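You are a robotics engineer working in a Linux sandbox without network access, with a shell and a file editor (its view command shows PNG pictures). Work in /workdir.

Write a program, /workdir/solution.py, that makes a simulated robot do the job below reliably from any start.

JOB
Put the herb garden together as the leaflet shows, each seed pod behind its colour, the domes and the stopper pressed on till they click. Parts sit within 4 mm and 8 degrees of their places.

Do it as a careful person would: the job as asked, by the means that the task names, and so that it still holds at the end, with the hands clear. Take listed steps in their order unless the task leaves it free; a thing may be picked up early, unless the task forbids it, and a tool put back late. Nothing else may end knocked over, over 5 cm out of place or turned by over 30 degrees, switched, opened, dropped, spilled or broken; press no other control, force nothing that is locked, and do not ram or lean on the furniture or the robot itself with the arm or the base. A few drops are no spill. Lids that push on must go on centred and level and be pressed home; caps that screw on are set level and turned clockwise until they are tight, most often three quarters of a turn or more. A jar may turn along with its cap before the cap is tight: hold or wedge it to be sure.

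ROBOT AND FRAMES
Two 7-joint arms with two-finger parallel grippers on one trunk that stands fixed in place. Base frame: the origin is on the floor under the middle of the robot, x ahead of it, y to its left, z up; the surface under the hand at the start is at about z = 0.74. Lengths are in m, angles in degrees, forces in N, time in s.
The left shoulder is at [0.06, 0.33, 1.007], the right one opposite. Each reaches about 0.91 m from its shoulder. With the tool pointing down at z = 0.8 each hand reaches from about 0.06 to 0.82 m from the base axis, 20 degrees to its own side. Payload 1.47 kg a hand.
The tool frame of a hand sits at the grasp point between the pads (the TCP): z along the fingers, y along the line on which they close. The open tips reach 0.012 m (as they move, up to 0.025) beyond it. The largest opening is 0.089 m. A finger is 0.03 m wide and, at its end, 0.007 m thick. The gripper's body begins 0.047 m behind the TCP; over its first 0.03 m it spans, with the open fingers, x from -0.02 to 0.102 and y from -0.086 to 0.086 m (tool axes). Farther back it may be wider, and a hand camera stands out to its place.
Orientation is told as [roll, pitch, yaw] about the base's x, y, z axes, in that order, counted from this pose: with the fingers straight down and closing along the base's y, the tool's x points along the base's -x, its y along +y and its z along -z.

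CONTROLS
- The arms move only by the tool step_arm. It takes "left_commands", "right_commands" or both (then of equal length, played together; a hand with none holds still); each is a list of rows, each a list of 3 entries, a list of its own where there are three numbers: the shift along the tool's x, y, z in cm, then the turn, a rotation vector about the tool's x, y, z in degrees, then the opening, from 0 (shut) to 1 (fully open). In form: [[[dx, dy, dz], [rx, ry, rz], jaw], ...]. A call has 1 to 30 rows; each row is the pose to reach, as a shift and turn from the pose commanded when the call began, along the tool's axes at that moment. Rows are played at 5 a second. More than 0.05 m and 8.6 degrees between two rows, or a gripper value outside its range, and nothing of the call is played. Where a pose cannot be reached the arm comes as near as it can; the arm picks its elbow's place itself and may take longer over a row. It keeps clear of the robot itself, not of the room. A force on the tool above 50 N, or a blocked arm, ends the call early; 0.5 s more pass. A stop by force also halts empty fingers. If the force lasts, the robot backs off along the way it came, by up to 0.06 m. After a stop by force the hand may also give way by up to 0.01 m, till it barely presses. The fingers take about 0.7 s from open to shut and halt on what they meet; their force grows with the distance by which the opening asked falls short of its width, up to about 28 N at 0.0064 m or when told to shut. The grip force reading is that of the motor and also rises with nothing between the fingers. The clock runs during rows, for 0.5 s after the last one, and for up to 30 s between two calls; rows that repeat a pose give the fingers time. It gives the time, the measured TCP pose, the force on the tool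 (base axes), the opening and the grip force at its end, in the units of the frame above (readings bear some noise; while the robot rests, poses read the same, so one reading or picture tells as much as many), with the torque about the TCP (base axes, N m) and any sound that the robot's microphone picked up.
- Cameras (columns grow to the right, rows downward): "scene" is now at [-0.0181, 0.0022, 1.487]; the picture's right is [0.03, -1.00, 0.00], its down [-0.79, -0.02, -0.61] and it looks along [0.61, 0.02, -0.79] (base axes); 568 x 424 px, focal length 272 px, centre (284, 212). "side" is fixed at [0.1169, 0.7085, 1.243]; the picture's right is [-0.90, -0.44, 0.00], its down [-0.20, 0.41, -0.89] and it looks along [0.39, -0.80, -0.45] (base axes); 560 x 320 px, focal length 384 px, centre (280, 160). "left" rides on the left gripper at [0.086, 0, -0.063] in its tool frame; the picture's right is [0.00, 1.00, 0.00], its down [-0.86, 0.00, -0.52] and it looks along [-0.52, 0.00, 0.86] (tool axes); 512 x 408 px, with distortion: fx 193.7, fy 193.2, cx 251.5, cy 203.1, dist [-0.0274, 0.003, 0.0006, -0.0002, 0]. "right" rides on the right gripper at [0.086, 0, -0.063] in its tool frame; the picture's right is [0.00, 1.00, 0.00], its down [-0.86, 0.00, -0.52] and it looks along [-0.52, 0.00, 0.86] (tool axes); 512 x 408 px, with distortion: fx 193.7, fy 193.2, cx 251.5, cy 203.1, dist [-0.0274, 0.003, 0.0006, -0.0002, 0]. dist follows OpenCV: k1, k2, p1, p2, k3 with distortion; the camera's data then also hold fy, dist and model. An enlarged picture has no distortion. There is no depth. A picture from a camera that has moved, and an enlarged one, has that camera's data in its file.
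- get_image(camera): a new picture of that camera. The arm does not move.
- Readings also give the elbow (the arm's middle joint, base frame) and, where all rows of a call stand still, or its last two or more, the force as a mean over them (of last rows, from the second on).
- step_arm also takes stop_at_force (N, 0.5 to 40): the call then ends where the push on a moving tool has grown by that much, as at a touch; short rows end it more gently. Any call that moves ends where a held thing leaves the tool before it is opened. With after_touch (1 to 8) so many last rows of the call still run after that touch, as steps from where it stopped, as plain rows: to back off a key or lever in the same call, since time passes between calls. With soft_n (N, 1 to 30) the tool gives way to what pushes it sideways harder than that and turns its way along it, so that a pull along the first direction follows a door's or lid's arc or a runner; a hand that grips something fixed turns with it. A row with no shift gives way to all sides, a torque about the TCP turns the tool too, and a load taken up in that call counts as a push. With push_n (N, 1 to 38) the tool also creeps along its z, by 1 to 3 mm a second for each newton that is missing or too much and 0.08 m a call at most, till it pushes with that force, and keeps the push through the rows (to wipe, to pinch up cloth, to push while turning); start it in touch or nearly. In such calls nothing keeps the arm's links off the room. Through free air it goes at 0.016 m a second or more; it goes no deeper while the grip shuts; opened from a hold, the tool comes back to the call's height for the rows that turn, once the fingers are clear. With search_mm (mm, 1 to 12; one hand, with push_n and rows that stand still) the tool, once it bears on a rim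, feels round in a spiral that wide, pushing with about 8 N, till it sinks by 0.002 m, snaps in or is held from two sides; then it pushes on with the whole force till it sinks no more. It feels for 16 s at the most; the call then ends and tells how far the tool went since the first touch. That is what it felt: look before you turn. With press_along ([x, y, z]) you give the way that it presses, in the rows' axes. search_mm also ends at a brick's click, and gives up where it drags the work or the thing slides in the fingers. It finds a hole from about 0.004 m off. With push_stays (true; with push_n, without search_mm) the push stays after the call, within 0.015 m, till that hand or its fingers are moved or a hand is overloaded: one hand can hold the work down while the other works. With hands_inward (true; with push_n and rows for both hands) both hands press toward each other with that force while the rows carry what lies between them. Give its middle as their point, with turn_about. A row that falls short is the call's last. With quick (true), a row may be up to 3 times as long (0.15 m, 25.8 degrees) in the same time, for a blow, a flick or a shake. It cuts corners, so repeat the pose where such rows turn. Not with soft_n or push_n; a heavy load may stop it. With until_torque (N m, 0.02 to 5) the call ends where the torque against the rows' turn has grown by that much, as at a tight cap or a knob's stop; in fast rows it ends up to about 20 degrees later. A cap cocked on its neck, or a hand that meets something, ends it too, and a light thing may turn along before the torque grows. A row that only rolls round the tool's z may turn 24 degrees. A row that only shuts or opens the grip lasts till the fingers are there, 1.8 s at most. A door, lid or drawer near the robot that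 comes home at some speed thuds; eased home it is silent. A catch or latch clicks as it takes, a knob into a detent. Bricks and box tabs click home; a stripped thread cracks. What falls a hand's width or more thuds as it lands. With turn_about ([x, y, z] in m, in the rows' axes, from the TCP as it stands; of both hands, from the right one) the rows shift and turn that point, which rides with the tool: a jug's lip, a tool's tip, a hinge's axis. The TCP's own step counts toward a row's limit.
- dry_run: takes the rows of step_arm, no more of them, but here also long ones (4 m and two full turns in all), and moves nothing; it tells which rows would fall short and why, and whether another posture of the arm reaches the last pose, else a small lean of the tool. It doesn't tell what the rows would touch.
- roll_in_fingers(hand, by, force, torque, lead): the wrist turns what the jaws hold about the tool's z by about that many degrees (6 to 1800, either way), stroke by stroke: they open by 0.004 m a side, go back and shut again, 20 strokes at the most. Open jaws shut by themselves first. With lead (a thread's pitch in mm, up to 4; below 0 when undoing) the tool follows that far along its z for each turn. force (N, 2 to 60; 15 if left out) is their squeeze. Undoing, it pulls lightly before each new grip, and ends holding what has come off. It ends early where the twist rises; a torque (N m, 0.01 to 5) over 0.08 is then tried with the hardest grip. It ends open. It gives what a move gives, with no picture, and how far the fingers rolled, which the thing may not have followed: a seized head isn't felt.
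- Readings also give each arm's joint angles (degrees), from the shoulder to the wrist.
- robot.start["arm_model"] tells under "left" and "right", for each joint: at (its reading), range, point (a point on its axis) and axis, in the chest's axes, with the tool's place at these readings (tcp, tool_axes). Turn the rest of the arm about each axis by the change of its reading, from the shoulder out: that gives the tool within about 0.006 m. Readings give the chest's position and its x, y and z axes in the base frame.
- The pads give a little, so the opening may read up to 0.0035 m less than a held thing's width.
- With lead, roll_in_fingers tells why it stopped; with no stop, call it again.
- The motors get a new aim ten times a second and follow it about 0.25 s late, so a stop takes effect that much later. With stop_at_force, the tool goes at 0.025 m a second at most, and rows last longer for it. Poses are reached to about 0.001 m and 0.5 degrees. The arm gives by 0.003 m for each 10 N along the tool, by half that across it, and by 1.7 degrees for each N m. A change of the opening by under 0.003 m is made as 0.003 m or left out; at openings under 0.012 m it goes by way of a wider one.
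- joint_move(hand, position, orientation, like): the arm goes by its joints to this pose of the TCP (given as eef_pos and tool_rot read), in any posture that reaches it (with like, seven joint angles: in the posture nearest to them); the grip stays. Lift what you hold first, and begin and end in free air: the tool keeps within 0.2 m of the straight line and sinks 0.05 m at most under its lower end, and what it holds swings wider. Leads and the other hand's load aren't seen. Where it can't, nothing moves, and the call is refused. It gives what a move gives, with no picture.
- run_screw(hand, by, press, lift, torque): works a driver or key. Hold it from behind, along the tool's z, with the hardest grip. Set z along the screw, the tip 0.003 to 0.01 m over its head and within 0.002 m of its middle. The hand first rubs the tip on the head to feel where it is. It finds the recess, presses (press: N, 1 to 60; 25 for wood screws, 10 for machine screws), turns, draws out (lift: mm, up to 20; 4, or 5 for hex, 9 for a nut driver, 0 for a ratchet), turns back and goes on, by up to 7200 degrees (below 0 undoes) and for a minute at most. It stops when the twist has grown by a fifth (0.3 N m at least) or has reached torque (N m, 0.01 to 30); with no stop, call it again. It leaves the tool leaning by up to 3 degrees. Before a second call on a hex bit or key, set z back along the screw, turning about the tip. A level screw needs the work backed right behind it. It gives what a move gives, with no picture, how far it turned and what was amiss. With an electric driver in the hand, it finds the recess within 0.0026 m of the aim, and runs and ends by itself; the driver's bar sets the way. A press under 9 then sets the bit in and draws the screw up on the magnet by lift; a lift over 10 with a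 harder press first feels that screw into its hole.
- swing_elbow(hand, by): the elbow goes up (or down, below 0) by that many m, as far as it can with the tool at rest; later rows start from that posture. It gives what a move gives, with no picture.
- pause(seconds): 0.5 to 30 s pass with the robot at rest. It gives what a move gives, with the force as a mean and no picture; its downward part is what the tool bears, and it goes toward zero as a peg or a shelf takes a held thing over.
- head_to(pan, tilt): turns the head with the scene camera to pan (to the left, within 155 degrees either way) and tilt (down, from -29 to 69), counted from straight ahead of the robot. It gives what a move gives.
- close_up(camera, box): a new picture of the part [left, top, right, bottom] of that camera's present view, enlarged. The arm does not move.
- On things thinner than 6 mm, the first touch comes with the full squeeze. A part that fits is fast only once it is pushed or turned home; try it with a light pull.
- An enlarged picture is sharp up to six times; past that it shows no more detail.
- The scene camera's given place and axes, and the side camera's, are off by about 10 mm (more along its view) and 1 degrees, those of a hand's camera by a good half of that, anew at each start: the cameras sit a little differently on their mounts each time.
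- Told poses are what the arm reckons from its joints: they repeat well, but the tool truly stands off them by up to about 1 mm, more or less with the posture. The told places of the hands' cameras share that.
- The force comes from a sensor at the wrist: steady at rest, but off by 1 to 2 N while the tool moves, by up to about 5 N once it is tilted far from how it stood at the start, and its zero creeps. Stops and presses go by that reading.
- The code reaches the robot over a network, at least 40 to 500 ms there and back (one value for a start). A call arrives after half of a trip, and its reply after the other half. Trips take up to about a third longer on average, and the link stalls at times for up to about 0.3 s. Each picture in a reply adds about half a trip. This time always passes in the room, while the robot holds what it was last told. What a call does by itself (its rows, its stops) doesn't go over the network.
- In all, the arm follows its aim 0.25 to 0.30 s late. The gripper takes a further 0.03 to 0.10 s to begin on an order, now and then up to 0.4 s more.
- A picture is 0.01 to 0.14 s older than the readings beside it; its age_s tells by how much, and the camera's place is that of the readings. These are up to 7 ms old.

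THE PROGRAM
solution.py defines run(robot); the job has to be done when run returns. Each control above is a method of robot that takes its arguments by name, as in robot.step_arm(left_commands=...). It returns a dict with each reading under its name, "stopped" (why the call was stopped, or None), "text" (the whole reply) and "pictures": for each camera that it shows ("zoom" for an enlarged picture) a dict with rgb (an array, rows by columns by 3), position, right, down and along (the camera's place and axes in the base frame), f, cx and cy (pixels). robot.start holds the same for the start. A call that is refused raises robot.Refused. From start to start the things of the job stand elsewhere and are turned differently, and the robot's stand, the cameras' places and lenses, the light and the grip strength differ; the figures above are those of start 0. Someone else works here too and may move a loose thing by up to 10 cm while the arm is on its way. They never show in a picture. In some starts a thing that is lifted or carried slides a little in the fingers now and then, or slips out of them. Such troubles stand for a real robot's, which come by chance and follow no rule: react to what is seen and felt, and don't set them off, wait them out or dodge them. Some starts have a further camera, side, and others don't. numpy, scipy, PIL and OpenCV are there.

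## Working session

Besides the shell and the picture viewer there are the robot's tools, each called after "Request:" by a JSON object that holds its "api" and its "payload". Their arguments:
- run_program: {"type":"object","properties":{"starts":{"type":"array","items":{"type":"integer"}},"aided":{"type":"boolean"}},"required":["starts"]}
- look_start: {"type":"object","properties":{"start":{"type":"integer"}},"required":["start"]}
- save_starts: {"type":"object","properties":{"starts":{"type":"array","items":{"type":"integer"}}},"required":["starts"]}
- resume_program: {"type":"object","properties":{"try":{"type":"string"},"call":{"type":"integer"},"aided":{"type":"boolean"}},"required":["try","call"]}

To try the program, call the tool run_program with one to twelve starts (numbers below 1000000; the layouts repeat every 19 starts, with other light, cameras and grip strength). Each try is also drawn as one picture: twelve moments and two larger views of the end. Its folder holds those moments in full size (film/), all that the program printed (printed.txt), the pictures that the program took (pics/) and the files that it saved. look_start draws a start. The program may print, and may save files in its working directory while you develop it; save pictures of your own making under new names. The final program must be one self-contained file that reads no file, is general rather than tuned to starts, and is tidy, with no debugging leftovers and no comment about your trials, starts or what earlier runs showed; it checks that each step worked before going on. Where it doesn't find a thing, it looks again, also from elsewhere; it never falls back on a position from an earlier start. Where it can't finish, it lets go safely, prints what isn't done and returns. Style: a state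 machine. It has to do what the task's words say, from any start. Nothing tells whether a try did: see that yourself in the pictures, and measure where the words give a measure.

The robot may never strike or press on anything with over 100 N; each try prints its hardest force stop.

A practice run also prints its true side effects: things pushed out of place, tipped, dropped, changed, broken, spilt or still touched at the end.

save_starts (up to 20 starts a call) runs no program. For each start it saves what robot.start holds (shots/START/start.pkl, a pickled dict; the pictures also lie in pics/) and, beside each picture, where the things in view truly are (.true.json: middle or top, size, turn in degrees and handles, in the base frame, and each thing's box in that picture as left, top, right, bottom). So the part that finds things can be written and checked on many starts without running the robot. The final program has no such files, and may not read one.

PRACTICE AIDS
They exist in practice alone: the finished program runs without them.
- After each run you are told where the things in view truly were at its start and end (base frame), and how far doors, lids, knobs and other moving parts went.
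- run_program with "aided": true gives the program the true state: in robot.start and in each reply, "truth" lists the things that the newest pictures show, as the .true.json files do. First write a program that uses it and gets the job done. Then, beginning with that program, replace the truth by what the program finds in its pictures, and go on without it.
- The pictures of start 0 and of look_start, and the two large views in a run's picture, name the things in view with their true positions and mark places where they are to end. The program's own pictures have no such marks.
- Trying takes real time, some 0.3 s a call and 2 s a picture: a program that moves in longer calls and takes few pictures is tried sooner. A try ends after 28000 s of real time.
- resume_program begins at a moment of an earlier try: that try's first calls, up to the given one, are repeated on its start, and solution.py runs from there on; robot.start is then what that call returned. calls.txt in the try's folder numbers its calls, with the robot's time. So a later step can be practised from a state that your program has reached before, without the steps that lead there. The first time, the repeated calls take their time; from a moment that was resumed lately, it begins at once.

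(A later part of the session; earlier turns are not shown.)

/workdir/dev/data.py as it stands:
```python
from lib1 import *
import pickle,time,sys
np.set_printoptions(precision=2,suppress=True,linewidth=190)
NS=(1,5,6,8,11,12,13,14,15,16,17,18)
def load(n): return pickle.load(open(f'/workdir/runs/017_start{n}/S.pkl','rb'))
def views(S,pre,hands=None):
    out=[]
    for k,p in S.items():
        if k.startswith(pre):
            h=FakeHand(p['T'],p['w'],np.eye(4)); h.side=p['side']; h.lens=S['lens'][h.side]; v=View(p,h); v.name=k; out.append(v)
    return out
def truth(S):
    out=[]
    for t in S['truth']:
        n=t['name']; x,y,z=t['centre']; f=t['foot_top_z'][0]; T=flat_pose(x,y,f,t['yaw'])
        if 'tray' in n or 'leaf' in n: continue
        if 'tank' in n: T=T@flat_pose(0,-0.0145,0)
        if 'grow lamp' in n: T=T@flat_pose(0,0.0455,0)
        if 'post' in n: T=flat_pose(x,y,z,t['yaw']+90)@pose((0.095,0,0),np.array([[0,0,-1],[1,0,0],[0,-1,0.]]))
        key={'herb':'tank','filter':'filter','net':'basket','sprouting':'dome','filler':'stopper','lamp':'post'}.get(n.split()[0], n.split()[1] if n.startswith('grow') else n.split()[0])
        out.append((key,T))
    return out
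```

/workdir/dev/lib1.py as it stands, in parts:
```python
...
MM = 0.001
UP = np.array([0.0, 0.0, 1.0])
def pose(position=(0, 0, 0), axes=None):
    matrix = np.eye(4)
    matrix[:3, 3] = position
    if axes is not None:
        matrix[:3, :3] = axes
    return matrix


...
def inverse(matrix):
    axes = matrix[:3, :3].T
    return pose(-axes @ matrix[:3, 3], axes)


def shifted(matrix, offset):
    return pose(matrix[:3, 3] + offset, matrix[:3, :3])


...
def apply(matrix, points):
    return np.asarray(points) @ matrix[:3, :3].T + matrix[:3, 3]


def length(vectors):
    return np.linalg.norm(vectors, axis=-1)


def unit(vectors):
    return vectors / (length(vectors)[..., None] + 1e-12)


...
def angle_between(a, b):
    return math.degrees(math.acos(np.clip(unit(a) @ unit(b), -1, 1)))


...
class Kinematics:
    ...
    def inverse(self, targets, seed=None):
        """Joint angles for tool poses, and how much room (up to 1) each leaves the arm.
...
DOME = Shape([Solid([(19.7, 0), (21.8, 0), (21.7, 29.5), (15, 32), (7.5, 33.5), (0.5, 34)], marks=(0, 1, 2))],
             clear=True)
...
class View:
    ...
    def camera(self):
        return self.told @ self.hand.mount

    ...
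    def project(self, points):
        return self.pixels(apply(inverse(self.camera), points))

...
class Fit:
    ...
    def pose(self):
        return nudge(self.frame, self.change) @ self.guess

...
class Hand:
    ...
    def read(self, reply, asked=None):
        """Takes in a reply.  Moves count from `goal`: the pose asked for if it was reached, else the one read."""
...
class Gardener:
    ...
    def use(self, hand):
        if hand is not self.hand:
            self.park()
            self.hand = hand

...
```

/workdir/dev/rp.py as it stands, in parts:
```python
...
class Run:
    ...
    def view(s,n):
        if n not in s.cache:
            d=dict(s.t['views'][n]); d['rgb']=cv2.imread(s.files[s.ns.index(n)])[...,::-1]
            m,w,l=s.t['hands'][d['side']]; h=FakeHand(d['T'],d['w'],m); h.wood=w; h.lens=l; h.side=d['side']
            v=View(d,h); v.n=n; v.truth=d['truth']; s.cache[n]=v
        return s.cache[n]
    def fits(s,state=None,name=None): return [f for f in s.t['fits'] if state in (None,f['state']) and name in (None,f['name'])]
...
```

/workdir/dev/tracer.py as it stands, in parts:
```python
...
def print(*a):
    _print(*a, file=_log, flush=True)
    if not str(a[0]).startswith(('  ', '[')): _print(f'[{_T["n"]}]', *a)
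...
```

View /workdir/runs/021_start0/film.png

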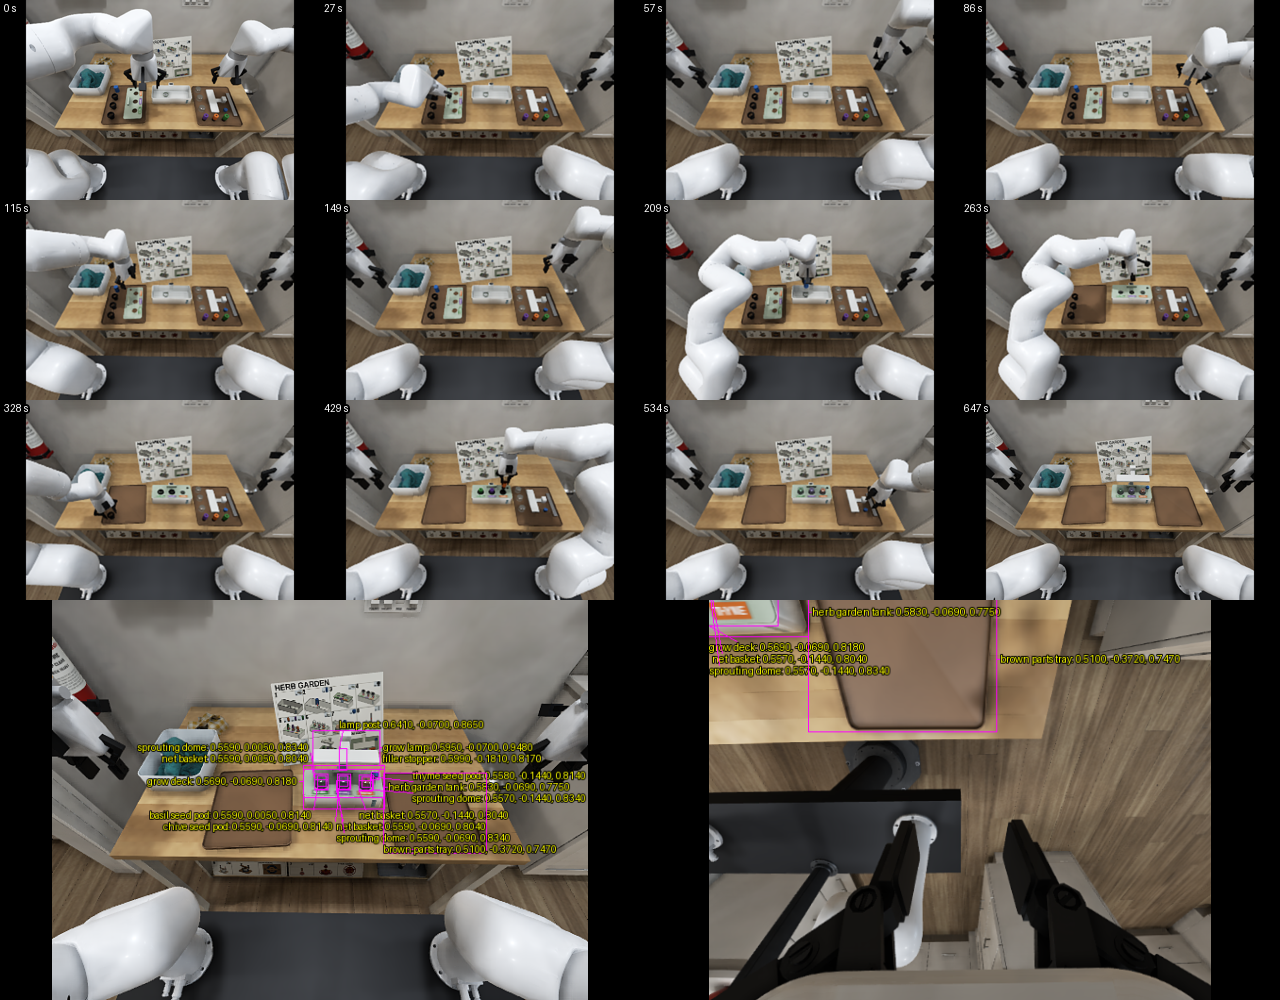

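```bash
cd /workdir/runs; sed -n 140,202p 021_start1/log.txt | cut -c1-160; echo; grep -n -A28 "== basil dome" 021_start4/log.txt | cut -c1-160
```

```text
[233 367s cpu48] choose
  == basil dome left at [565.42 -80.82 761.26] heading 165 lean 20
    236 approach DOME    q0.42 n304 d[-0.74  0.38 -1.36  0.    0.    0.  ]
    238 grasp    lower -> -0.2 F[1.2 0.5 0.1]
    call 240 width 43.5
    call 243 place heading 173 lean 20 [ 33. -10.  -0. 146. -19.  27.  41.]
    244 align    DOME    q0.51 n321 d[ 3.85 -1.24 -1.47  0.02 -3.47  0.1 ]
    244 align    BASKET  q0.58 n174 d[ 0.63 -0.04 -0.19  0.    0.    0.  ]
    247 align    DOME    q0.54 n256 d[ 0.11 -0.25 -0.15  0.02 -0.53  0.02]
    247 align    BASKET  q0.54 n453 d[ 0.59  0.12  0.   -0.   -0.    0.  ]
    249 insert   lower -> 6.8 F[1.4 0.5 0.2]
    251 insert   press 5 idle[1.4 0.5 0.3] moved[ 0.2 -0.2 -0.4] F[1.5 0.5 2.7]
    253 insert   press 21 idle[1.4 0.5 0.3] moved[ 0.3  0.  -0.5] F[1.5 0.6 0.8]
[255 400s cpu50] press
    258 press    lower -> 4.3 F[1.5 0.4 1. ]
    call 259 step_arm heard snap stopped None
    260 press    press 28 idle[1.3 0.4 0.2] moved[ 0.1  0.1 -1. ] F[1.4 0.6 0.4]
    262 check    DOME    q0.68 n209 d[ 0.14 -1.82 -0.89 -1.85 -0.76  0.  ]
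[262 410s cpu50] choose
  == chive dome left at [475.75 -88.26 760.76] heading 120 lean 20
    265 approach DOME    q0.45 n307 d[ 0.02 -0.03 -0.93  0.    0.    0.  ]
    267 grasp    lower -> 0.3 F[0.6 0.4 0.2]
    call 269 width 43.9
    call 272 place heading 143 lean 20 [ 30.  -2.  -7. 138.  11.  25. -24.]
    273 align    DOME    q0.41 n330 d[ 0.65  0.18 -1.31  0.26  1.67  0.11]
    273 align    BASKET  q0.57 n173 d[ 1.85 -0.56 -0.12  0.    0.   -0.  ]
    276 align    DOME    q0.53 n250 d[ 0.04 -0.09 -0.1   0.11  0.12  0.05]
    276 align    BASKET  q0.55 n451 d[ 1.86 -0.62 -0.06  0.    0.   -0.  ]
    278 insert   lower -> 4.6 F[1.  0.4 0.7]
    call 279 step_arm heard snap stopped None
    280 insert   press 21 idle[ 1.   0.5 -0.1] moved[-0.7  0.2 -1.9] F[1.2 0.  0.3]
    283 check    DOME    q0.66 n252 d[ 0.2  -0.75 -0.28 -1.84 -0.64  0.  ]
[283 441s cpu51] choose
  == thyme dome left at [642.3  -74.32 761.9 ] heading 105 lean 20
    286 approach DOME    q0.44 n304 d[-0.12  0.9  -1.97  0.    0.    0.  ]
    288 grasp    lower -> -0.3 F[0.5 0.5 0.2]
    call 290 width 43.5
    call 293 place heading 128 lean 20 [ 15.   9.  -0. 122.  21.  34. -53.]
    294 align    DOME    q0.45 n330 d[ 3.34  0.22 -1.48 -0.02 -3.36  0.  ]
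    294 align    BASKET  q0.59 n175 d[ 2.9  -0.82 -0.2   0.    0.    0.  ]
    297 align    DOME    q0.52 n257 d[-0.03 -0.22 -0.1  -0.03 -0.25  0.  ]
    297 align    BASKET  q0.52 n449 d[ 2.92 -0.77 -0.31  0.    0.   -0.  ]
    299 insert   lower -> 7.1 F[0.7 0.5 0.8]
    301 insert   press 5 idle[0.8 0.4 0. ] moved[-0.4 -0.3  0.2] F[1.  0.4 0.8]
    303 insert   lower -> 7.2 F[0.8 0.5 1.1]
    305 insert   press 5 idle[ 1.2  0.4 -0.4] moved[-0.9 -0.6  0.1] F[1.  0.4 0.5]
    307 insert   lower -> 7.4 F[0.9 0.4 0.9]
    309 insert   press 5 idle[ 1.   0.3 -0.2] moved[-0.1 -0.1 -0.5] F[0.8 0.  0.5]
    311 insert   lower -> 7.1 F[0.9 0.7 1.2]
    313 insert   press 5 idle[ 0.9  0.5 -0.1] moved[-0.2 -0.2  0.1] F[1.  0.3 0.6]
    315 insert   lower -> 7.3 F[1.  0.1 0.7]
    317 insert   press 5 idle[ 1.1  0.6 -0.2] moved[-0.3 -0.6 -0.2] F[1.4 0.2 0.5]
    319 insert   lower -> 7.1 F[0.8 0.4 1.1]
    321 insert   press 5 idle[ 0.9  0.4 -0.2] moved[-0.2  0.1  0.1] F[ 0.9 -0.2  0.7]
    323 insert   lower -> 7.4 F[1.6 0.4 0.2]
    325 insert   press 5 idle[ 1.   0.3 -0.2] moved[ 0.3  0.1 -0.2] F[1.  0.3 0.6]
    327 insert   lower -> 7.2 F[0.8 0.3 0.2]
    329 insert   press 5 idle[ 0.9  0.4 -0.3] moved[-0.2 -0.4 -0.3] F[0.8 0.4 0.6]
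    331 insert   lower -> 7.2 F[ 1.3 -0.3  1.3]
    333 insert   press 5 idle[ 0.9  0.1 -0.1] moved[-1.  -0.3  0.4] F[1.3 0.1 0.6]
thyme dome: the part does not go in
[333 527s cpu53] recover
    call 336 place heading 128 lean 23 [ 11.   8.   3. 126.  28.  30. -60.]

119:  == basil dome right at [ 521.33 -154.07  761.28] heading -165 lean 20
120-    217 approach DOME    q0.37 n307 d[-0.26  0.85  0.17  0.    0.    0.  ]
121-    219 grasp    lower -> -0.0 F[-0.2  0.4 -0.5]
122-    call 221 width 44.0
123-    call 224 place heading -138 lean 20 [ 42.  12.   1. 122.  -2.  27.   2.]
124-    225 align    DOME    q0.50 n337 d[ 4.1  -0.91 -1.67  0.07 -3.69  0.09]
125-    225 align    BASKET  q0.49 n181 d[-0.64 -1.43  0.4   0.    0.    0.  ]
126-    228 align    DOME    q0.54 n252 d[-0.03  0.27 -0.05 -0.04 -0.65 -0.04]
127-    228 align    BASKET  q0.48 n478 d[-0.71 -1.27  0.74  0.    0.    0.  ]
128-    230 insert   lower -> 8.2 F[-0.2  0.4  0.9]
129-    232 insert   press 5 idle[ 0.   0.7 -0.4] moved[-0.6  0.1 -0.1] F[0.6 0.5 0.6]
130-    234 insert   lower -> 7.9 F[0.1 0.6 0.6]
131-    236 insert   press 5 idle[ 0.   0.5 -0.5] moved[ 0.3 -0.4 -0.1] F[-0.1  0.8  0.4]
132-    238 insert   lower -> 11.3 F[-0.1  0.6 -0.3]
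133-    240 insert   press 5 idle[ 0.2  0.7 -0.5] moved[ 0.2  0.3 -3.4] F[0.4 0.9 0.6]
134-    242 insert   lower -> 7.7 F[0.2 0.6 0.7]
135-    244 insert   press 5 idle[ 0.1  0.4 -0.5] moved[ 0.3 -0.3  0. ] F[0.2 0.8 0.4]
136-    246 insert   lower -> 8.9 F[ 0.4  0.9 -0.6]
137-    248 insert   press 5 idle[ 0.1  0.6 -0.3] moved[ 0.4  0.3 -1.2] F[0.3 1.3 0.6]
138-    250 insert   lower -> 7.7 F[0.2 0.5 0.6]
139-    252 insert   press 5 idle[-0.1  0.4 -0.5] moved[ 0.3 -0.5  0.2] F[0.1 0.5 0.3]
140-    254 insert   lower -> 7.7 F[-0.1  0.4  0.6]
141-    256 insert   press 5 idle[-0.1  0.5 -0.5] moved[ 0.3  0.4 -0.2] F[0.  0.5 1.8]
142-    258 insert   lower -> 7.7 F[-0.1  0.5  0.5]
143-    260 insert   press 5 idle[ 0.1  0.6 -0.3] moved[-0.2 -0.1  0.1] F[0.  0.5 0.4]
144-    262 insert   lower -> 7.7 F[0.5 0.8 1. ]
145-    264 insert   press 5 idle[ 0.2  0.5 -0.4] moved[ 0.   0.1 -0.1] F[0.4 0.9 0.5]
146-basil dome: the part does not go in
147-[264 414s cpu46] recover
```

```bash
cd /workdir/dev; cat rp.py mont.py ed.py; ls ../runs/021_start1 | head -100 | tr '\n' ' '; python mont.py /tmp/m.png 3 1 ../runs/021_start1/f286_approach.jpg ../runs/021_start1/f294_align.jpg ../runs/021_start1/f297_align.jpg ../runs/021_start1/f265_approach.jpg ../runs/021_start1/f273_align.jpg ../runs/021_start1/f276_align.jpg
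```

```text
from data import *
import glob,json
class Run:
    def __init__(s,name):
        s.dir=glob.glob(f'/workdir/runs/{name}*')[0]; s.t=pickle.load(open(s.dir+'/trace.pkl','rb')); s.cache={}
        s.files=sorted(glob.glob(s.dir+'/pics/*_zoom.png'),key=lambda f:int(f.split('/')[-1].split('_')[0])); s.ns=sorted(s.t['views'])
    def view(s,n):
        if n not in s.cache:
            d=dict(s.t['views'][n]); d['rgb']=cv2.imread(s.files[s.ns.index(n)])[...,::-1]
            m,w,l=s.t['hands'][d['side']]; h=FakeHand(d['T'],d['w'],m); h.wood=w; h.lens=l; h.side=d['side']
            v=View(d,h); v.n=n; v.truth=d['truth']; s.cache[n]=v
        return s.cache[n]
    def fits(s,state=None,name=None): return [f for f in s.t['fits'] if state in (None,f['state']) and name in (None,f['name'])]
    def refit(s,f,**kw):
        a=dict(views=[s.view(n) for n in f['views']],shape=globals()[f['name']],guess=f['guess'],spread=f['spread'],frame=f['frame'],others=[Thing(KINDS[k],T) for k,T in f['others']]); a.update(kw)
        return Fit(**a)
import sys,cv2,numpy as np
# usage: mont.py out cols scale files...
out,cols,sc=sys.argv[1],int(sys.argv[2]),float(sys.argv[3])
ims=[]
for f in sys.argv[4:]:
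    im=cv2.imread(f); im=cv2.resize(im,None,fx=sc,fy=sc,interpolation=cv2.INTER_AREA if sc<1 else cv2.INTER_CUBIC)
    cv2.putText(im,f.split('/')[-1][:-4],(3,14),0,0.5,(0,0,255),1); ims.append(im)
h=max(i.shape[0] for i in ims); w=max(i.shape[1] for i in ims)
rows=(len(ims)+cols-1)//cols
M=np.zeros((rows*h,cols*w,3),np.uint8)
for k,i in enumerate(ims): M[k//cols*h:k//cols*h+i.shape[0],k%cols*w:k%cols*w+i.shape[1]]=i
cv2.imwrite(out,M)
def sub(f,*pairs):
    s=open(f).read()
    for a,b in zip(pairs[::2],pairs[1::2]):
        assert a in s,(f,a); s=s.replace(a,b)
    open(f,'w').write(s)
calls.txt f026_calibrate.jpg f049_calibrate.jpg f054_approach.jpg f073_survey.jpg f078_approach.jpg f086_align.jpg f089_align.jpg f096_check.jpg f099_approach.jpg f107_align.jpg f110_align.jpg f112_align.jpg f119_check.jpg f122_approach.jpg f130_align.jpg f133_align.jpg f138_check.jpg f141_approach.jpg f149_align.jpg f152_align.jpg f157_check.jpg f160_approach.jpg f168_align.jpg f171_align.jpg f176_check.jpg f179_approach.jpg f187_align.jpg f190_align.jpg f195_check.jpg f198_approach.jpg f206_align.jpg f209_align.jpg f214_check.jpg f217_approach.jpg f225_align.jpg f228_align.jpg f233_check.jpg f236_approach.jpg f244_align.jpg f247_align.jpg f262_check.jpg f265_approach.jpg f273_align.jpg f276_align.jpg f283_check.jpg f286_approach.jpg f294_align.jpg f297_align.jpg f337_align.jpg f340_align.jpg f380_align.jpg f383_align.jpg film film.png log.txt pics printed.txt solution.py trace.pkl 
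```

View /tmp/m.png

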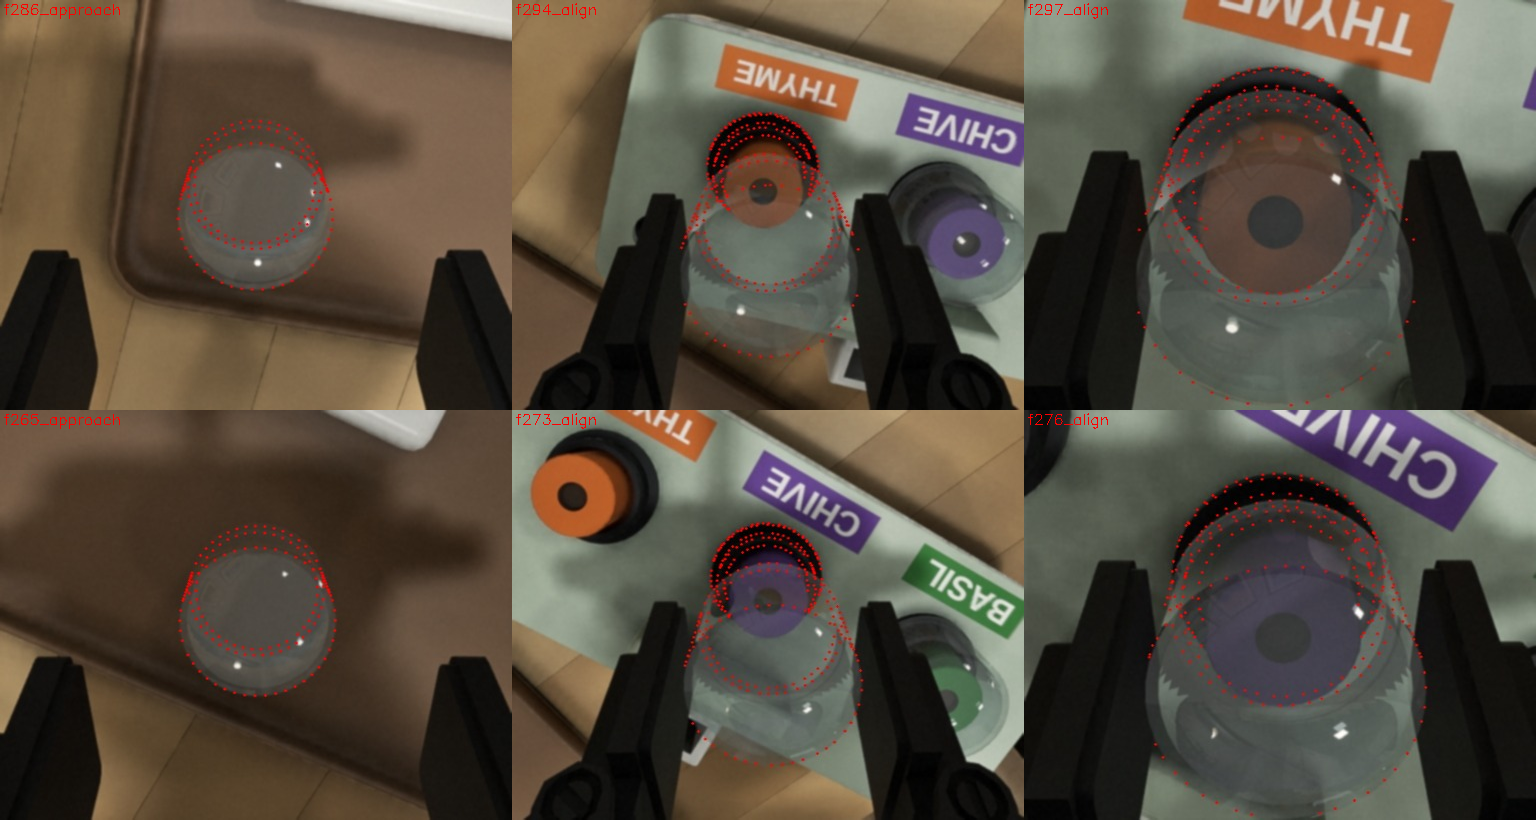

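```bash
cd /workdir/dev; cat data.py; cat > e2.py <<'E'
from rp import *
import sys
np.set_printoptions(precision=1,suppress=True,linewidth=200)
r=Run('021_start1')
print([t for t in r.t['views'][294]['truth'] if 'dome' in t['name']][0])
for s in (0,1,2,3,4,5,6,14):
    r=Run(f'021_start{s}/'); 
    for f in r.fits(None,'DOME'):
        if f['state'] not in('approach','align','check'): continue
        mid=apply(f['pose'],DOME.middle); tr=[t for t in r.t['views'][f['n']]['truth'] if 'dome' in t['name']]
        if not tr: continue
        t=min(tr,key=lambda t:length(np.array(t['centre'])-mid)); T=r.t['views'][f['n']]['T']
        ah=unit(T[:3,0]*(1,1,0)); A=np.array([ah,np.cross(UP,ah),UP])
        print(s,f['n'],f['state'][:5],'err',A@(mid-t['centre'])*1000,'fit tilt %.1f'%angle_between(f['pose'][:3,2],UP),'true',t['tilt'],'guess %.1f'%angle_between(f['guess'][:3,2],UP), 'q%.2f'%f['q']) if f['n']<340 and s in(0,1,4,5) else 0
E
python e2.py
```

```text
from lib1 import *
import pickle,time,sys
np.set_printoptions(precision=2,suppress=True,linewidth=190)
NS=(1,5,6,8,11,12,13,14,15,16,17,18)
def load(n): return pickle.load(open(f'/workdir/runs/017_start{n}/S.pkl','rb'))
def views(S,pre,hands=None):
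    out=[]
    for k,p in S.items():
        if k.startswith(pre):
            h=FakeHand(p['T'],p['w'],np.eye(4)); h.side=p['side']; h.lens=S['lens'][h.side]; v=View(p,h); v.name=k; out.append(v)
    return out
def truth(S):
    out=[]
    for t in S['truth']:
        n=t['name']; x,y,z=t['centre']; f=t['foot_top_z'][0]; T=flat_pose(x,y,f,t['yaw'])
        if 'tray' in n or 'leaf' in n: continue
        if 'tank' in n: T=T@flat_pose(0,-0.0145,0)
        if 'grow lamp' in n: T=T@flat_pose(0,0.0455,0)
        if 'post' in n: T=flat_pose(x,y,z,t['yaw']+90)@pose((0.095,0,0),np.array([[0,0,-1],[1,0,0],[0,-1,0.]]))
        key={'herb':'tank','filter':'filter','net':'basket','sprouting':'dome','filler':'stopper','lamp':'post'}.get(n.split()[0], n.split()[1] if n.startswith('grow') else n.split()[0])
        out.append((key,T))
    return outTraceback (most recent call last):
  File "/workdir/dev/e2.py", line 5, in <module>
    print([t for t in r.t['views'][294]['truth'] if 'dome' in t['name']][0])
                      ~~~~~~~~~~~~^^^^^
KeyError: 294
```

```bash
cd /workdir/dev; sed -i "s#s.dir=glob.glob(f'/workdir/runs/{name}\*')\[0\]#s.dir=sorted(glob.glob(f'/workdir/runs/{name}*'))[0]#" rp.py; sed -i "s#Run(f'021_start{s}/')#Run(f'021_start{s}')#" e2.py; python e2.py
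```

```text
{'name': 'sprouting dome', 'centre': [0.58, 0.163, 0.879], 'size': [0.044, 0.044, 0.034], 'yaw': -62.0, 'tilt': 0, 'foot_top_z': [0.862, 0.896]}
0 277 appro err [-0.  -0.6  2.1] fit tilt 0.0 true 0 guess 0.0 q0.48
0 285 align err [-0.8 -0.9  1.1] fit tilt 2.1 true 0 guess 0.1 q0.51
0 288 align err [-0.8 -0.5  0.8] fit tilt 0.6 true 2 guess 0.2 q0.57
0 295 check err [-0.3 -0.7  3.1] fit tilt 2.0 true 0 guess 0.0 q0.70
0 298 appro err [ 0.4 -0.3  1.6] fit tilt 0.0 true 0 guess 0.0 q0.53
0 306 align err [-0.2 -0.   1.8] fit tilt 1.4 true 0 guess 0.1 q0.52
0 309 align err [-0.4  0.   1.6] fit tilt 0.5 true 1 guess 0.2 q0.55
0 316 check err [ 0.7 -1.2  2.7] fit tilt 1.9 true 0 guess 0.0 q0.67
0 319 appro err [ 0.2 -0.4  1.3] fit tilt 0.0 true 0 guess 0.0 q0.52
0 327 align err [ 1.2 -0.2  2.1] fit tilt 1.6 true 0 guess 0.0 q0.49
0 330 align err [1.6 0.4 3.1] fit tilt 0.0 true 2 guess 0.0 q0.63
0 337 check err [ 0.4 -0.2  2.4] fit tilt 1.5 true 0 guess 0.0 q0.64
1 236 appro err [-1.4  0.2 -1.1] fit tilt 0.0 true 0 guess 0.0 q0.42
1 244 align err [1.2 0.5 1.4] fit tilt 3.5 true 0 guess 0.1 q0.51
1 247 align err [1.2 1.1 2.2] fit tilt 0.4 true 4 guess 0.1 q0.54
1 262 check err [-1.  -0.1 -0.4] fit tilt 2.0 true 0 guess 0.0 q0.68
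1 265 appro err [-0.7  0.2 -1.2] fit tilt 0.0 true 0 guess 0.0 q0.45
1 273 align err [-0.8  0.1 -0.2] fit tilt 1.7 true 0 guess 0.0 q0.41
1 276 align err [-1.2  0.5 -0.3] fit tilt 0.1 true 2 guess 0.2 q0.53
1 283 check err [-0.6  0.1  0.2] fit tilt 1.9 true 0 guess 0.0 q0.66
1 286 appro err [-0.8 -0.6 -1.1] fit tilt 0.0 true 0 guess 0.0 q0.44
1 294 align err [ 1.8 -0.   1.8] fit tilt 3.6 true 0 guess 0.2 q0.45
1 297 align err [ 1.6 -0.2  2. ] fit tilt 0.3 true 3 guess 0.1 q0.52
1 337 align err [ 1.5 -0.3  1.9] fit tilt 0.1 true 4 guess 0.1 q0.44
4 217 appro err [ 0.  -0.2  0.5] fit tilt 0.0 true 0 guess 0.0 q0.37
4 225 align err [ 2.9 -0.7  3.2] fit tilt 3.7 true 0 guess 0.1 q0.50
4 228 align err [ 2.8 -0.6  3.8] fit tilt 0.5 true 4 guess 0.1 q0.54
4 268 align err [ 3.  -0.7  3.6] fit tilt 1.1 true 3 guess 0.2 q0.51
4 271 align err [ 2.3 -0.7  3.6] fit tilt 0.3 true 4 guess 0.2 q0.55
4 311 align err [ 2.3 -0.5  4.2] fit tilt 0.7 true 3 guess 0.2 q0.50
4 314 align err [ 2.5 -0.8  3.4] fit tilt 0.3 true 4 guess 0.1 q0.56
5 220 appro err [-0.1 -0.6  0.2] fit tilt 0.0 true 0 guess 0.0 q0.41
5 228 align err [-1.  -0.   0.7] fit tilt 1.4 true 0 guess 0.1 q0.45
5 231 align err [-0.9 -0.3  0.4] fit tilt 0.6 true 1 guess 0.3 q0.49
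5 244 check err [ 0.4 -0.2  2.7] fit tilt 2.4 true 0 guess 0.0 q0.56
5 247 appro err [ 0.2 -0.1  0.3] fit tilt 0.0 true 0 guess 0.0 q0.36
5 255 align err [ 1.3 -0.1  1.5] fit tilt 1.9 true 0 guess 0.1 q0.44
5 258 align err [ 1.4 -0.6  1.9] fit tilt 0.2 true 2 guess 0.1 q0.51
5 265 check err [ 1.  -0.4  1.2] fit tilt 1.8 true 0 guess 0.0 q0.54
5 268 appro err [-0.1 -0.3  0.3] fit tilt 0.0 true 0 guess 0.0 q0.38
5 276 align err [ 2.6 -0.4  4.3] fit tilt 4.0 true 0 guess 0.1 q0.51
5 279 align err [ 2.6 -0.4  3.9] fit tilt 0.3 true 4 guess 0.2 q0.51
5 319 align err [ 2.9 -0.4  4.2] fit tilt 0.1 true 4 guess 0.1 q0.46
5 322 align err [ 2.9 -0.2  4.6] fit tilt 0.2 true 4 guess 0.1 q0.49
```

```bash
cd /workdir/dev; cat dbg.py | head -40; cat > e3.py <<'E'
from rp import *
r=Run('021_start1'); r2=Run('021_start4')
ims=[]
for rr,n,box in ((r,297,(100,50,430,408)),(r,294,(150,100,380,370)),(r,286,(150,100,360,310)),(r,262,None),(r2,225,(150,100,380,370)),(r2,228,(100,50,430,408))):
    im=cv2.imread(rr.files[rr.ns.index(n)])
    if box: im=im[box[1]:box[3],box[0]:box[2]]
    else: im=im[60:350,110:400]
    im=cv2.resize(im,(500,500),interpolation=cv2.INTER_CUBIC).astype(float)
    lo,hi=np.percentile(im,[1,99]); ims.append(np.clip((im-lo)/(hi-lo),0,1)**0.75*255)
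cv2.imwrite('/tmp/m.png',np.vstack([np.hstack(ims[:3]),np.hstack(ims[3:])]))
E
python e3.py
```

```text
# ---- dev helpers
def overlay(view, things, sc=1, colour=(255,0,0), others=(), gamma=1.0):
    im=np.clip(view.image,0,255); im=(255*(im/255)**gamma).astype('u1')
    im=cv2.resize(im,None,fx=sc,fy=sc,interpolation=cv2.INTER_CUBIC)
    for shape,T in things:
        P,uv,n=view.edge_points(shape,T,others)
        for u,v in uv: cv2.circle(im,(int(((u+.5)*sc-.5)*16),int(((v+.5)*sc-.5)*16)),12,colour,-1,cv2.LINE_AA,4)
    return im
def sheet(ims,cols,name):
    h=max(i.shape[0] for i in ims); w=max(i.shape[1] for i in ims)
    M=np.zeros(((len(ims)+cols-1)//cols*h,cols*w,3),np.uint8)
    for k,i in enumerate(ims): M[k//cols*h:k//cols*h+i.shape[0],k%cols*w:k%cols*w+i.shape[1]]=i
    cv2.imwrite(name,M[...,::-1])
class FakeHand:
    def __init__(s,pose_,opening,mount): s.pose,s.opening,s.mount=pose_,opening,mount[ WARN:0@0.495] global loadsave.cpp:1063 imwrite_ Unsupported depth image for selected encoder is fallbacked to CV_8U.
```

View /tmp/m.png

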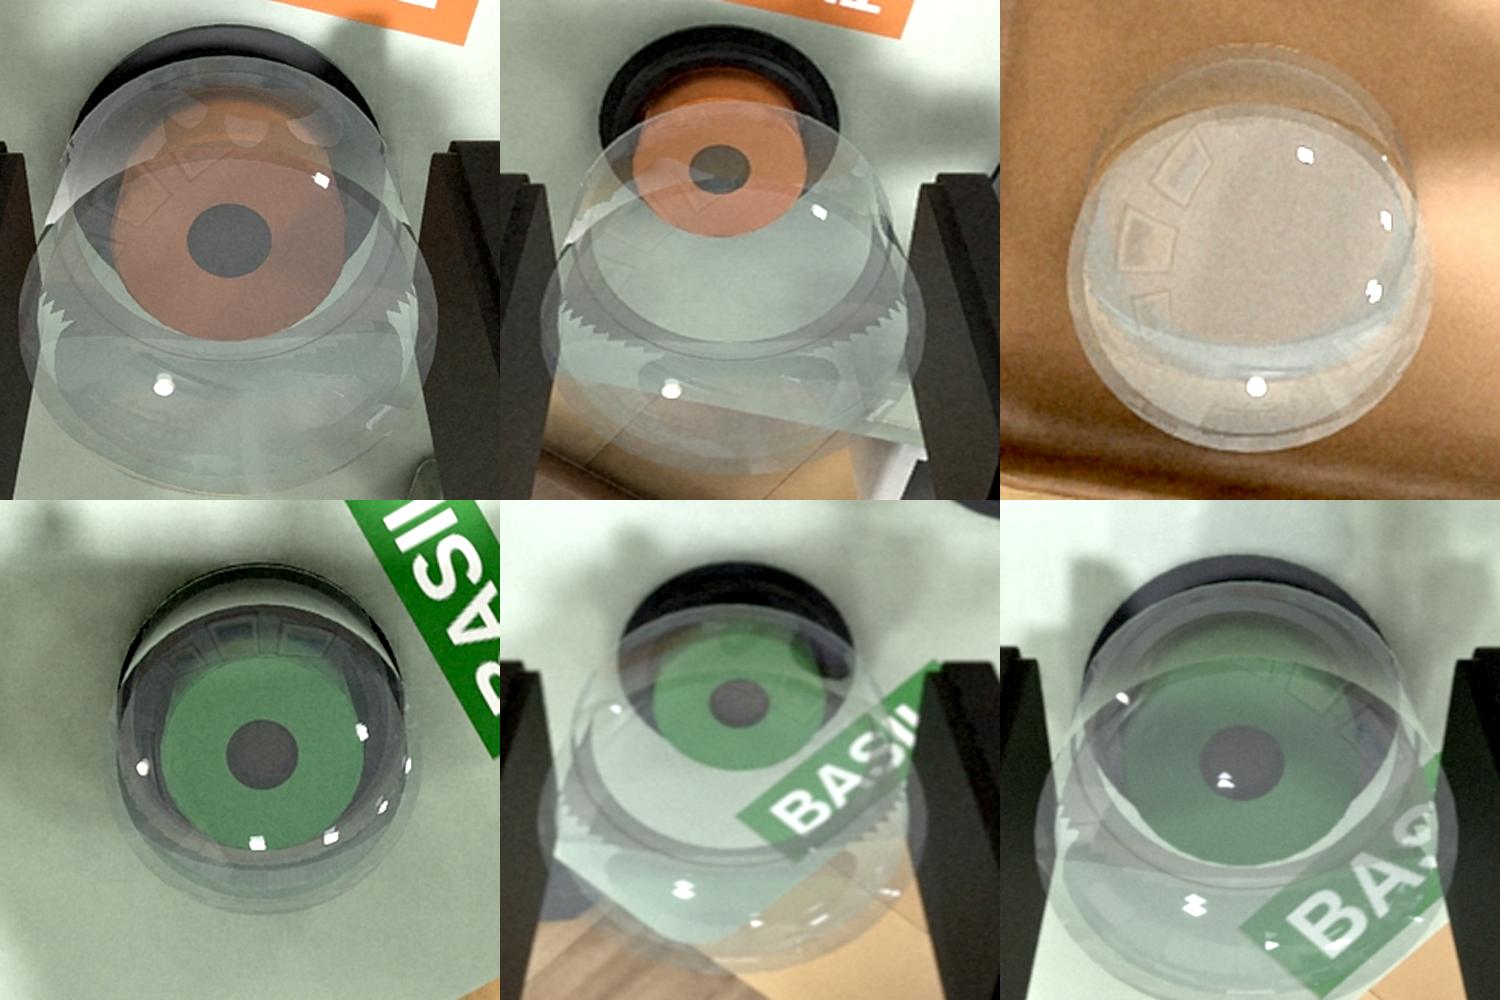

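```bash
cd /workdir/dev; cat > e4.py <<'E'
from rp import *
np.set_printoptions(precision=2,suppress=True,linewidth=200)
D=[]
for s in (0,1,2,3,4,5,6,14):
    r=Run(f'021_start{s}'); held=None
    for f in r.fits(None,'DOME'):
        if f['state'] not in('approach','align','check'): continue
        v=r.view(f['n']); mid=apply(f['pose'],DOME.middle); tr=[t for t in v.truth if 'dome' in t['name']]
        if not tr: continue
        t=min(tr,key=lambda t:length(np.array(t['centre'])-mid))
        if t['tilt']>0: continue
        z={'approach':0.744,'check':0.8175}.get(f['state'],t['centre'][2]-0.017)
        D.append((s,f['n'],f['state'],v,pose((t['centre'][0],t['centre'][1],z))))
print(len(D))
pickle.dump([(s,n,st,P) for s,n,st,v,P in D],open('/tmp/D.pkl','wb'))
def circ(v,P,r,z,side,n=40):
    eye=apply(inverse(P),v.camera[:3,3]); a0=math.atan2(eye[1],eye[0])+(0 if side=='near' else math.pi)
    a=a0+np.linspace(-1.25,1.25,n); p=MM*np.stack([r*np.cos(a),r*np.sin(a),z+0*a],1); t=np.stack([-np.sin(a),np.cos(a),0*a],1)
    uv=v.project(apply(P,p)); al=unit(v.project(apply(P,p+1e-4*t))-uv); return p,uv,al[:,::-1]*(-1,1)
# refine xy(z) on outer edges only
def strength(v,uv,n):
    g=np.stack([cv2.remap(s,uv[None].astype('f4'),None,cv2.INTER_LINEAR)[0] for s in v.slopes],-1)
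    a=length((g*n[:,None,:]).sum(-1)); b=length((g*(n[:,::-1]*(-1,1))[:,None,:]).sum(-1)); c=np.maximum(a-b-v.noise,0)
    return (c/(c+3*v.noise)).mean()
R=np.arange(16,24,0.1); Z=np.arange(-3,37,0.2)
maps={}
for s,n,st,v,P in D:
    best=max(((sum(strength(v,*circ(v,shifted(P,MM*np.array([dx,dy,0])),*c)[1:]) for c in((21.9,0,'near'),(21.9,29.5,'far'),(19.7,0,'far'))),dx,dy) for dx in np.arange(-1.5,1.6,.15) for dy in np.arange(-1.5,1.6,.15)))
    P=shifted(P,MM*np.array([best[1],best[2],0]))
    for side in('near','far'):
        eye=apply(inverse(P),v.camera[:3,3]); a=math.atan2(eye[1],eye[0])+(0 if side=='near' else math.pi)+np.linspace(-1.45,1.45,40)
        p=MM*np.stack(np.broadcast_arrays(R[None,:,None]*np.cos(a),R[None,:,None]*np.sin(a),Z[:,None,None]),-1); t=np.stack([-np.sin(a),np.cos(a),0*a],1)
        uv=v.project(apply(P,p)); al=unit(v.project(apply(P,p+1e-4*t))-uv); nn=al[...,::-1]*(-1,1)
        uvr=uv.reshape(-1,40,2).astype('f4'); g=np.stack([cv2.remap(sl,uvr,None,cv2.INTER_LINEAR) for sl in v.slopes],-1).reshape(len(Z),len(R),40,3,2)
        A=length((g*nn[...,None,:]).sum(-1)); B=length((g*al[...,None,:]).sum(-1)); c=np.maximum(A-B-v.noise,0)
        maps.setdefault((st,side),[]).append((c/(c+3*v.noise)).mean(-1))
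import matplotlib; matplotlib.use('Agg'); import matplotlib.pyplot as plt
fig,ax=plt.subplots(1,6,figsize=(15,10))
for a,(k,m) in zip(ax,maps.items()):
    a.imshow(np.mean(m,0),extent=(R[0]-.05,R[-1]+.05,Z[0]-.1,Z[-1]+.1),origin='lower',aspect='auto'); a.set_title(f'{k} {len(m)}'); a.set_yticks(range(-2,37,2)); a.set_xticks(range(16,25)); a.grid(alpha=.2)
plt.tight_layout(); plt.savefig('/tmp/m.png')
E
time python e4.py
```

```text
54Traceback (most recent call last):
  File "/workdir/dev/e4.py", line 37, in <module>
    import matplotlib; matplotlib.use('Agg'); import matplotlib.pyplot as plt
    ^^^^^^^^^^^^^^^^^
ModuleNotFoundError: No module named 'matplotlib'

real	0m27.229s
user	0m27.065s
sys	0m0.719s
```

View /tmp/m.png

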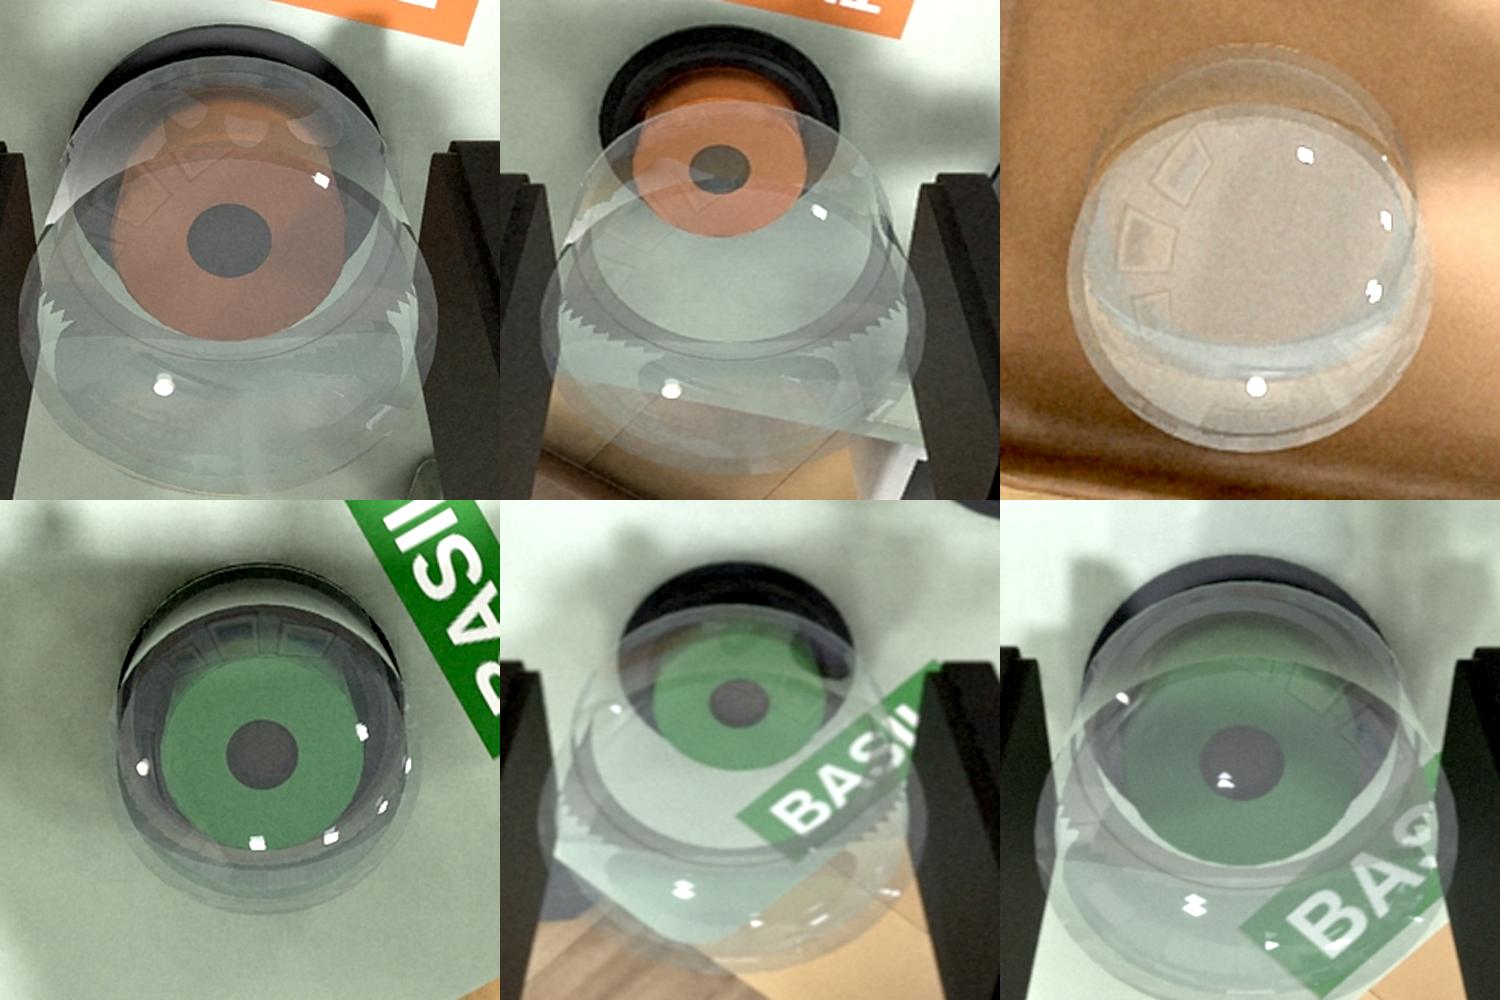

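```bash
cd /workdir/dev; python - <<'E'
s=open('e4.py').read(); s=s[:s.index('import matplotlib')]
s+='''
ims=[]
for k,m in maps.items():
    m=np.mean(m,0); im=cv2.applyColorMap(np.uint8(np.clip(m/m.max(),0,1)*255)[::-1],cv2.COLORMAP_TURBO); im=cv2.resize(im,(240,800))
    for z in range(0,37,4): y=int(800-(z+3.1)*20); cv2.line(im,(0,y),(240,y),(255,255,255),1); cv2.putText(im,str(z),(0,y-2),0,.4,(255,255,255))
    for r in range(18,24,2): x=int((r-15.95)*30); cv2.line(im,(x,0),(x,800),(255,255,255),1); cv2.putText(im,str(r),(x,795),0,.4,(255,255,255))
    cv2.putText(im,str(k),(10,12),0,.45,(255,255,255)); ims.append(im)
    pk=(m==ndimage.maximum_filter(m,(11,9)))&(m>0.45*m.max()); print(k,sorted([(round(float(m[i,j]),2),round(float(R[j]),1),round(float(Z[i]),1)) for i,j in np.argwhere(pk)])[::-1][:6])
cv2.imwrite('/tmp/m2.png',np.hstack(ims))
'''
open('e4.py','w').write(s)
E
python e4.py
```

```text
54
('approach', 'near') [(0.66, 21.7, 31.4), (0.58, 19.9, 23.4), (0.56, 20.6, 26.4), (0.47, 19.9, 30.8), (0.41, 17.1, 9.4), (0.4, 16.8, 7.0)]
('approach', 'far') [(0.72, 21.7, 29.6), (0.62, 19.9, 28.2), (0.52, 18.3, 36.8), (0.49, 23.3, 21.8), (0.43, 23.9, 6.6), (0.41, 22.6, 10.0)]
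('align', 'near') [(0.52, 22.9, -3.0), (0.51, 22.3, 2.0), (0.48, 20.5, 28.0), (0.46, 21.5, 31.2), (0.46, 21.2, -2.4), (0.43, 22.1, 27.8)]
('align', 'far') [(0.6, 19.7, 1.6), (0.57, 21.9, 29.4), (0.5, 20.6, 27.4), (0.43, 22.3, 1.6), (0.41, 23.6, 22.6), (0.41, 23.1, 24.4)]
('check', 'near') [(0.79, 22.6, 3.6), (0.76, 22.8, -2.4), (0.75, 21.1, 18.0), (0.73, 21.4, 13.4), (0.73, 20.7, 23.2), (0.72, 20.5, 1.4)]
('check', 'far') [(0.6, 21.6, 30.4), (0.6, 18.0, 15.8), (0.58, 19.8, 29.2), (0.57, 16.0, 21.4), (0.52, 23.3, 7.8), (0.51, 20.8, 8.8)]
```

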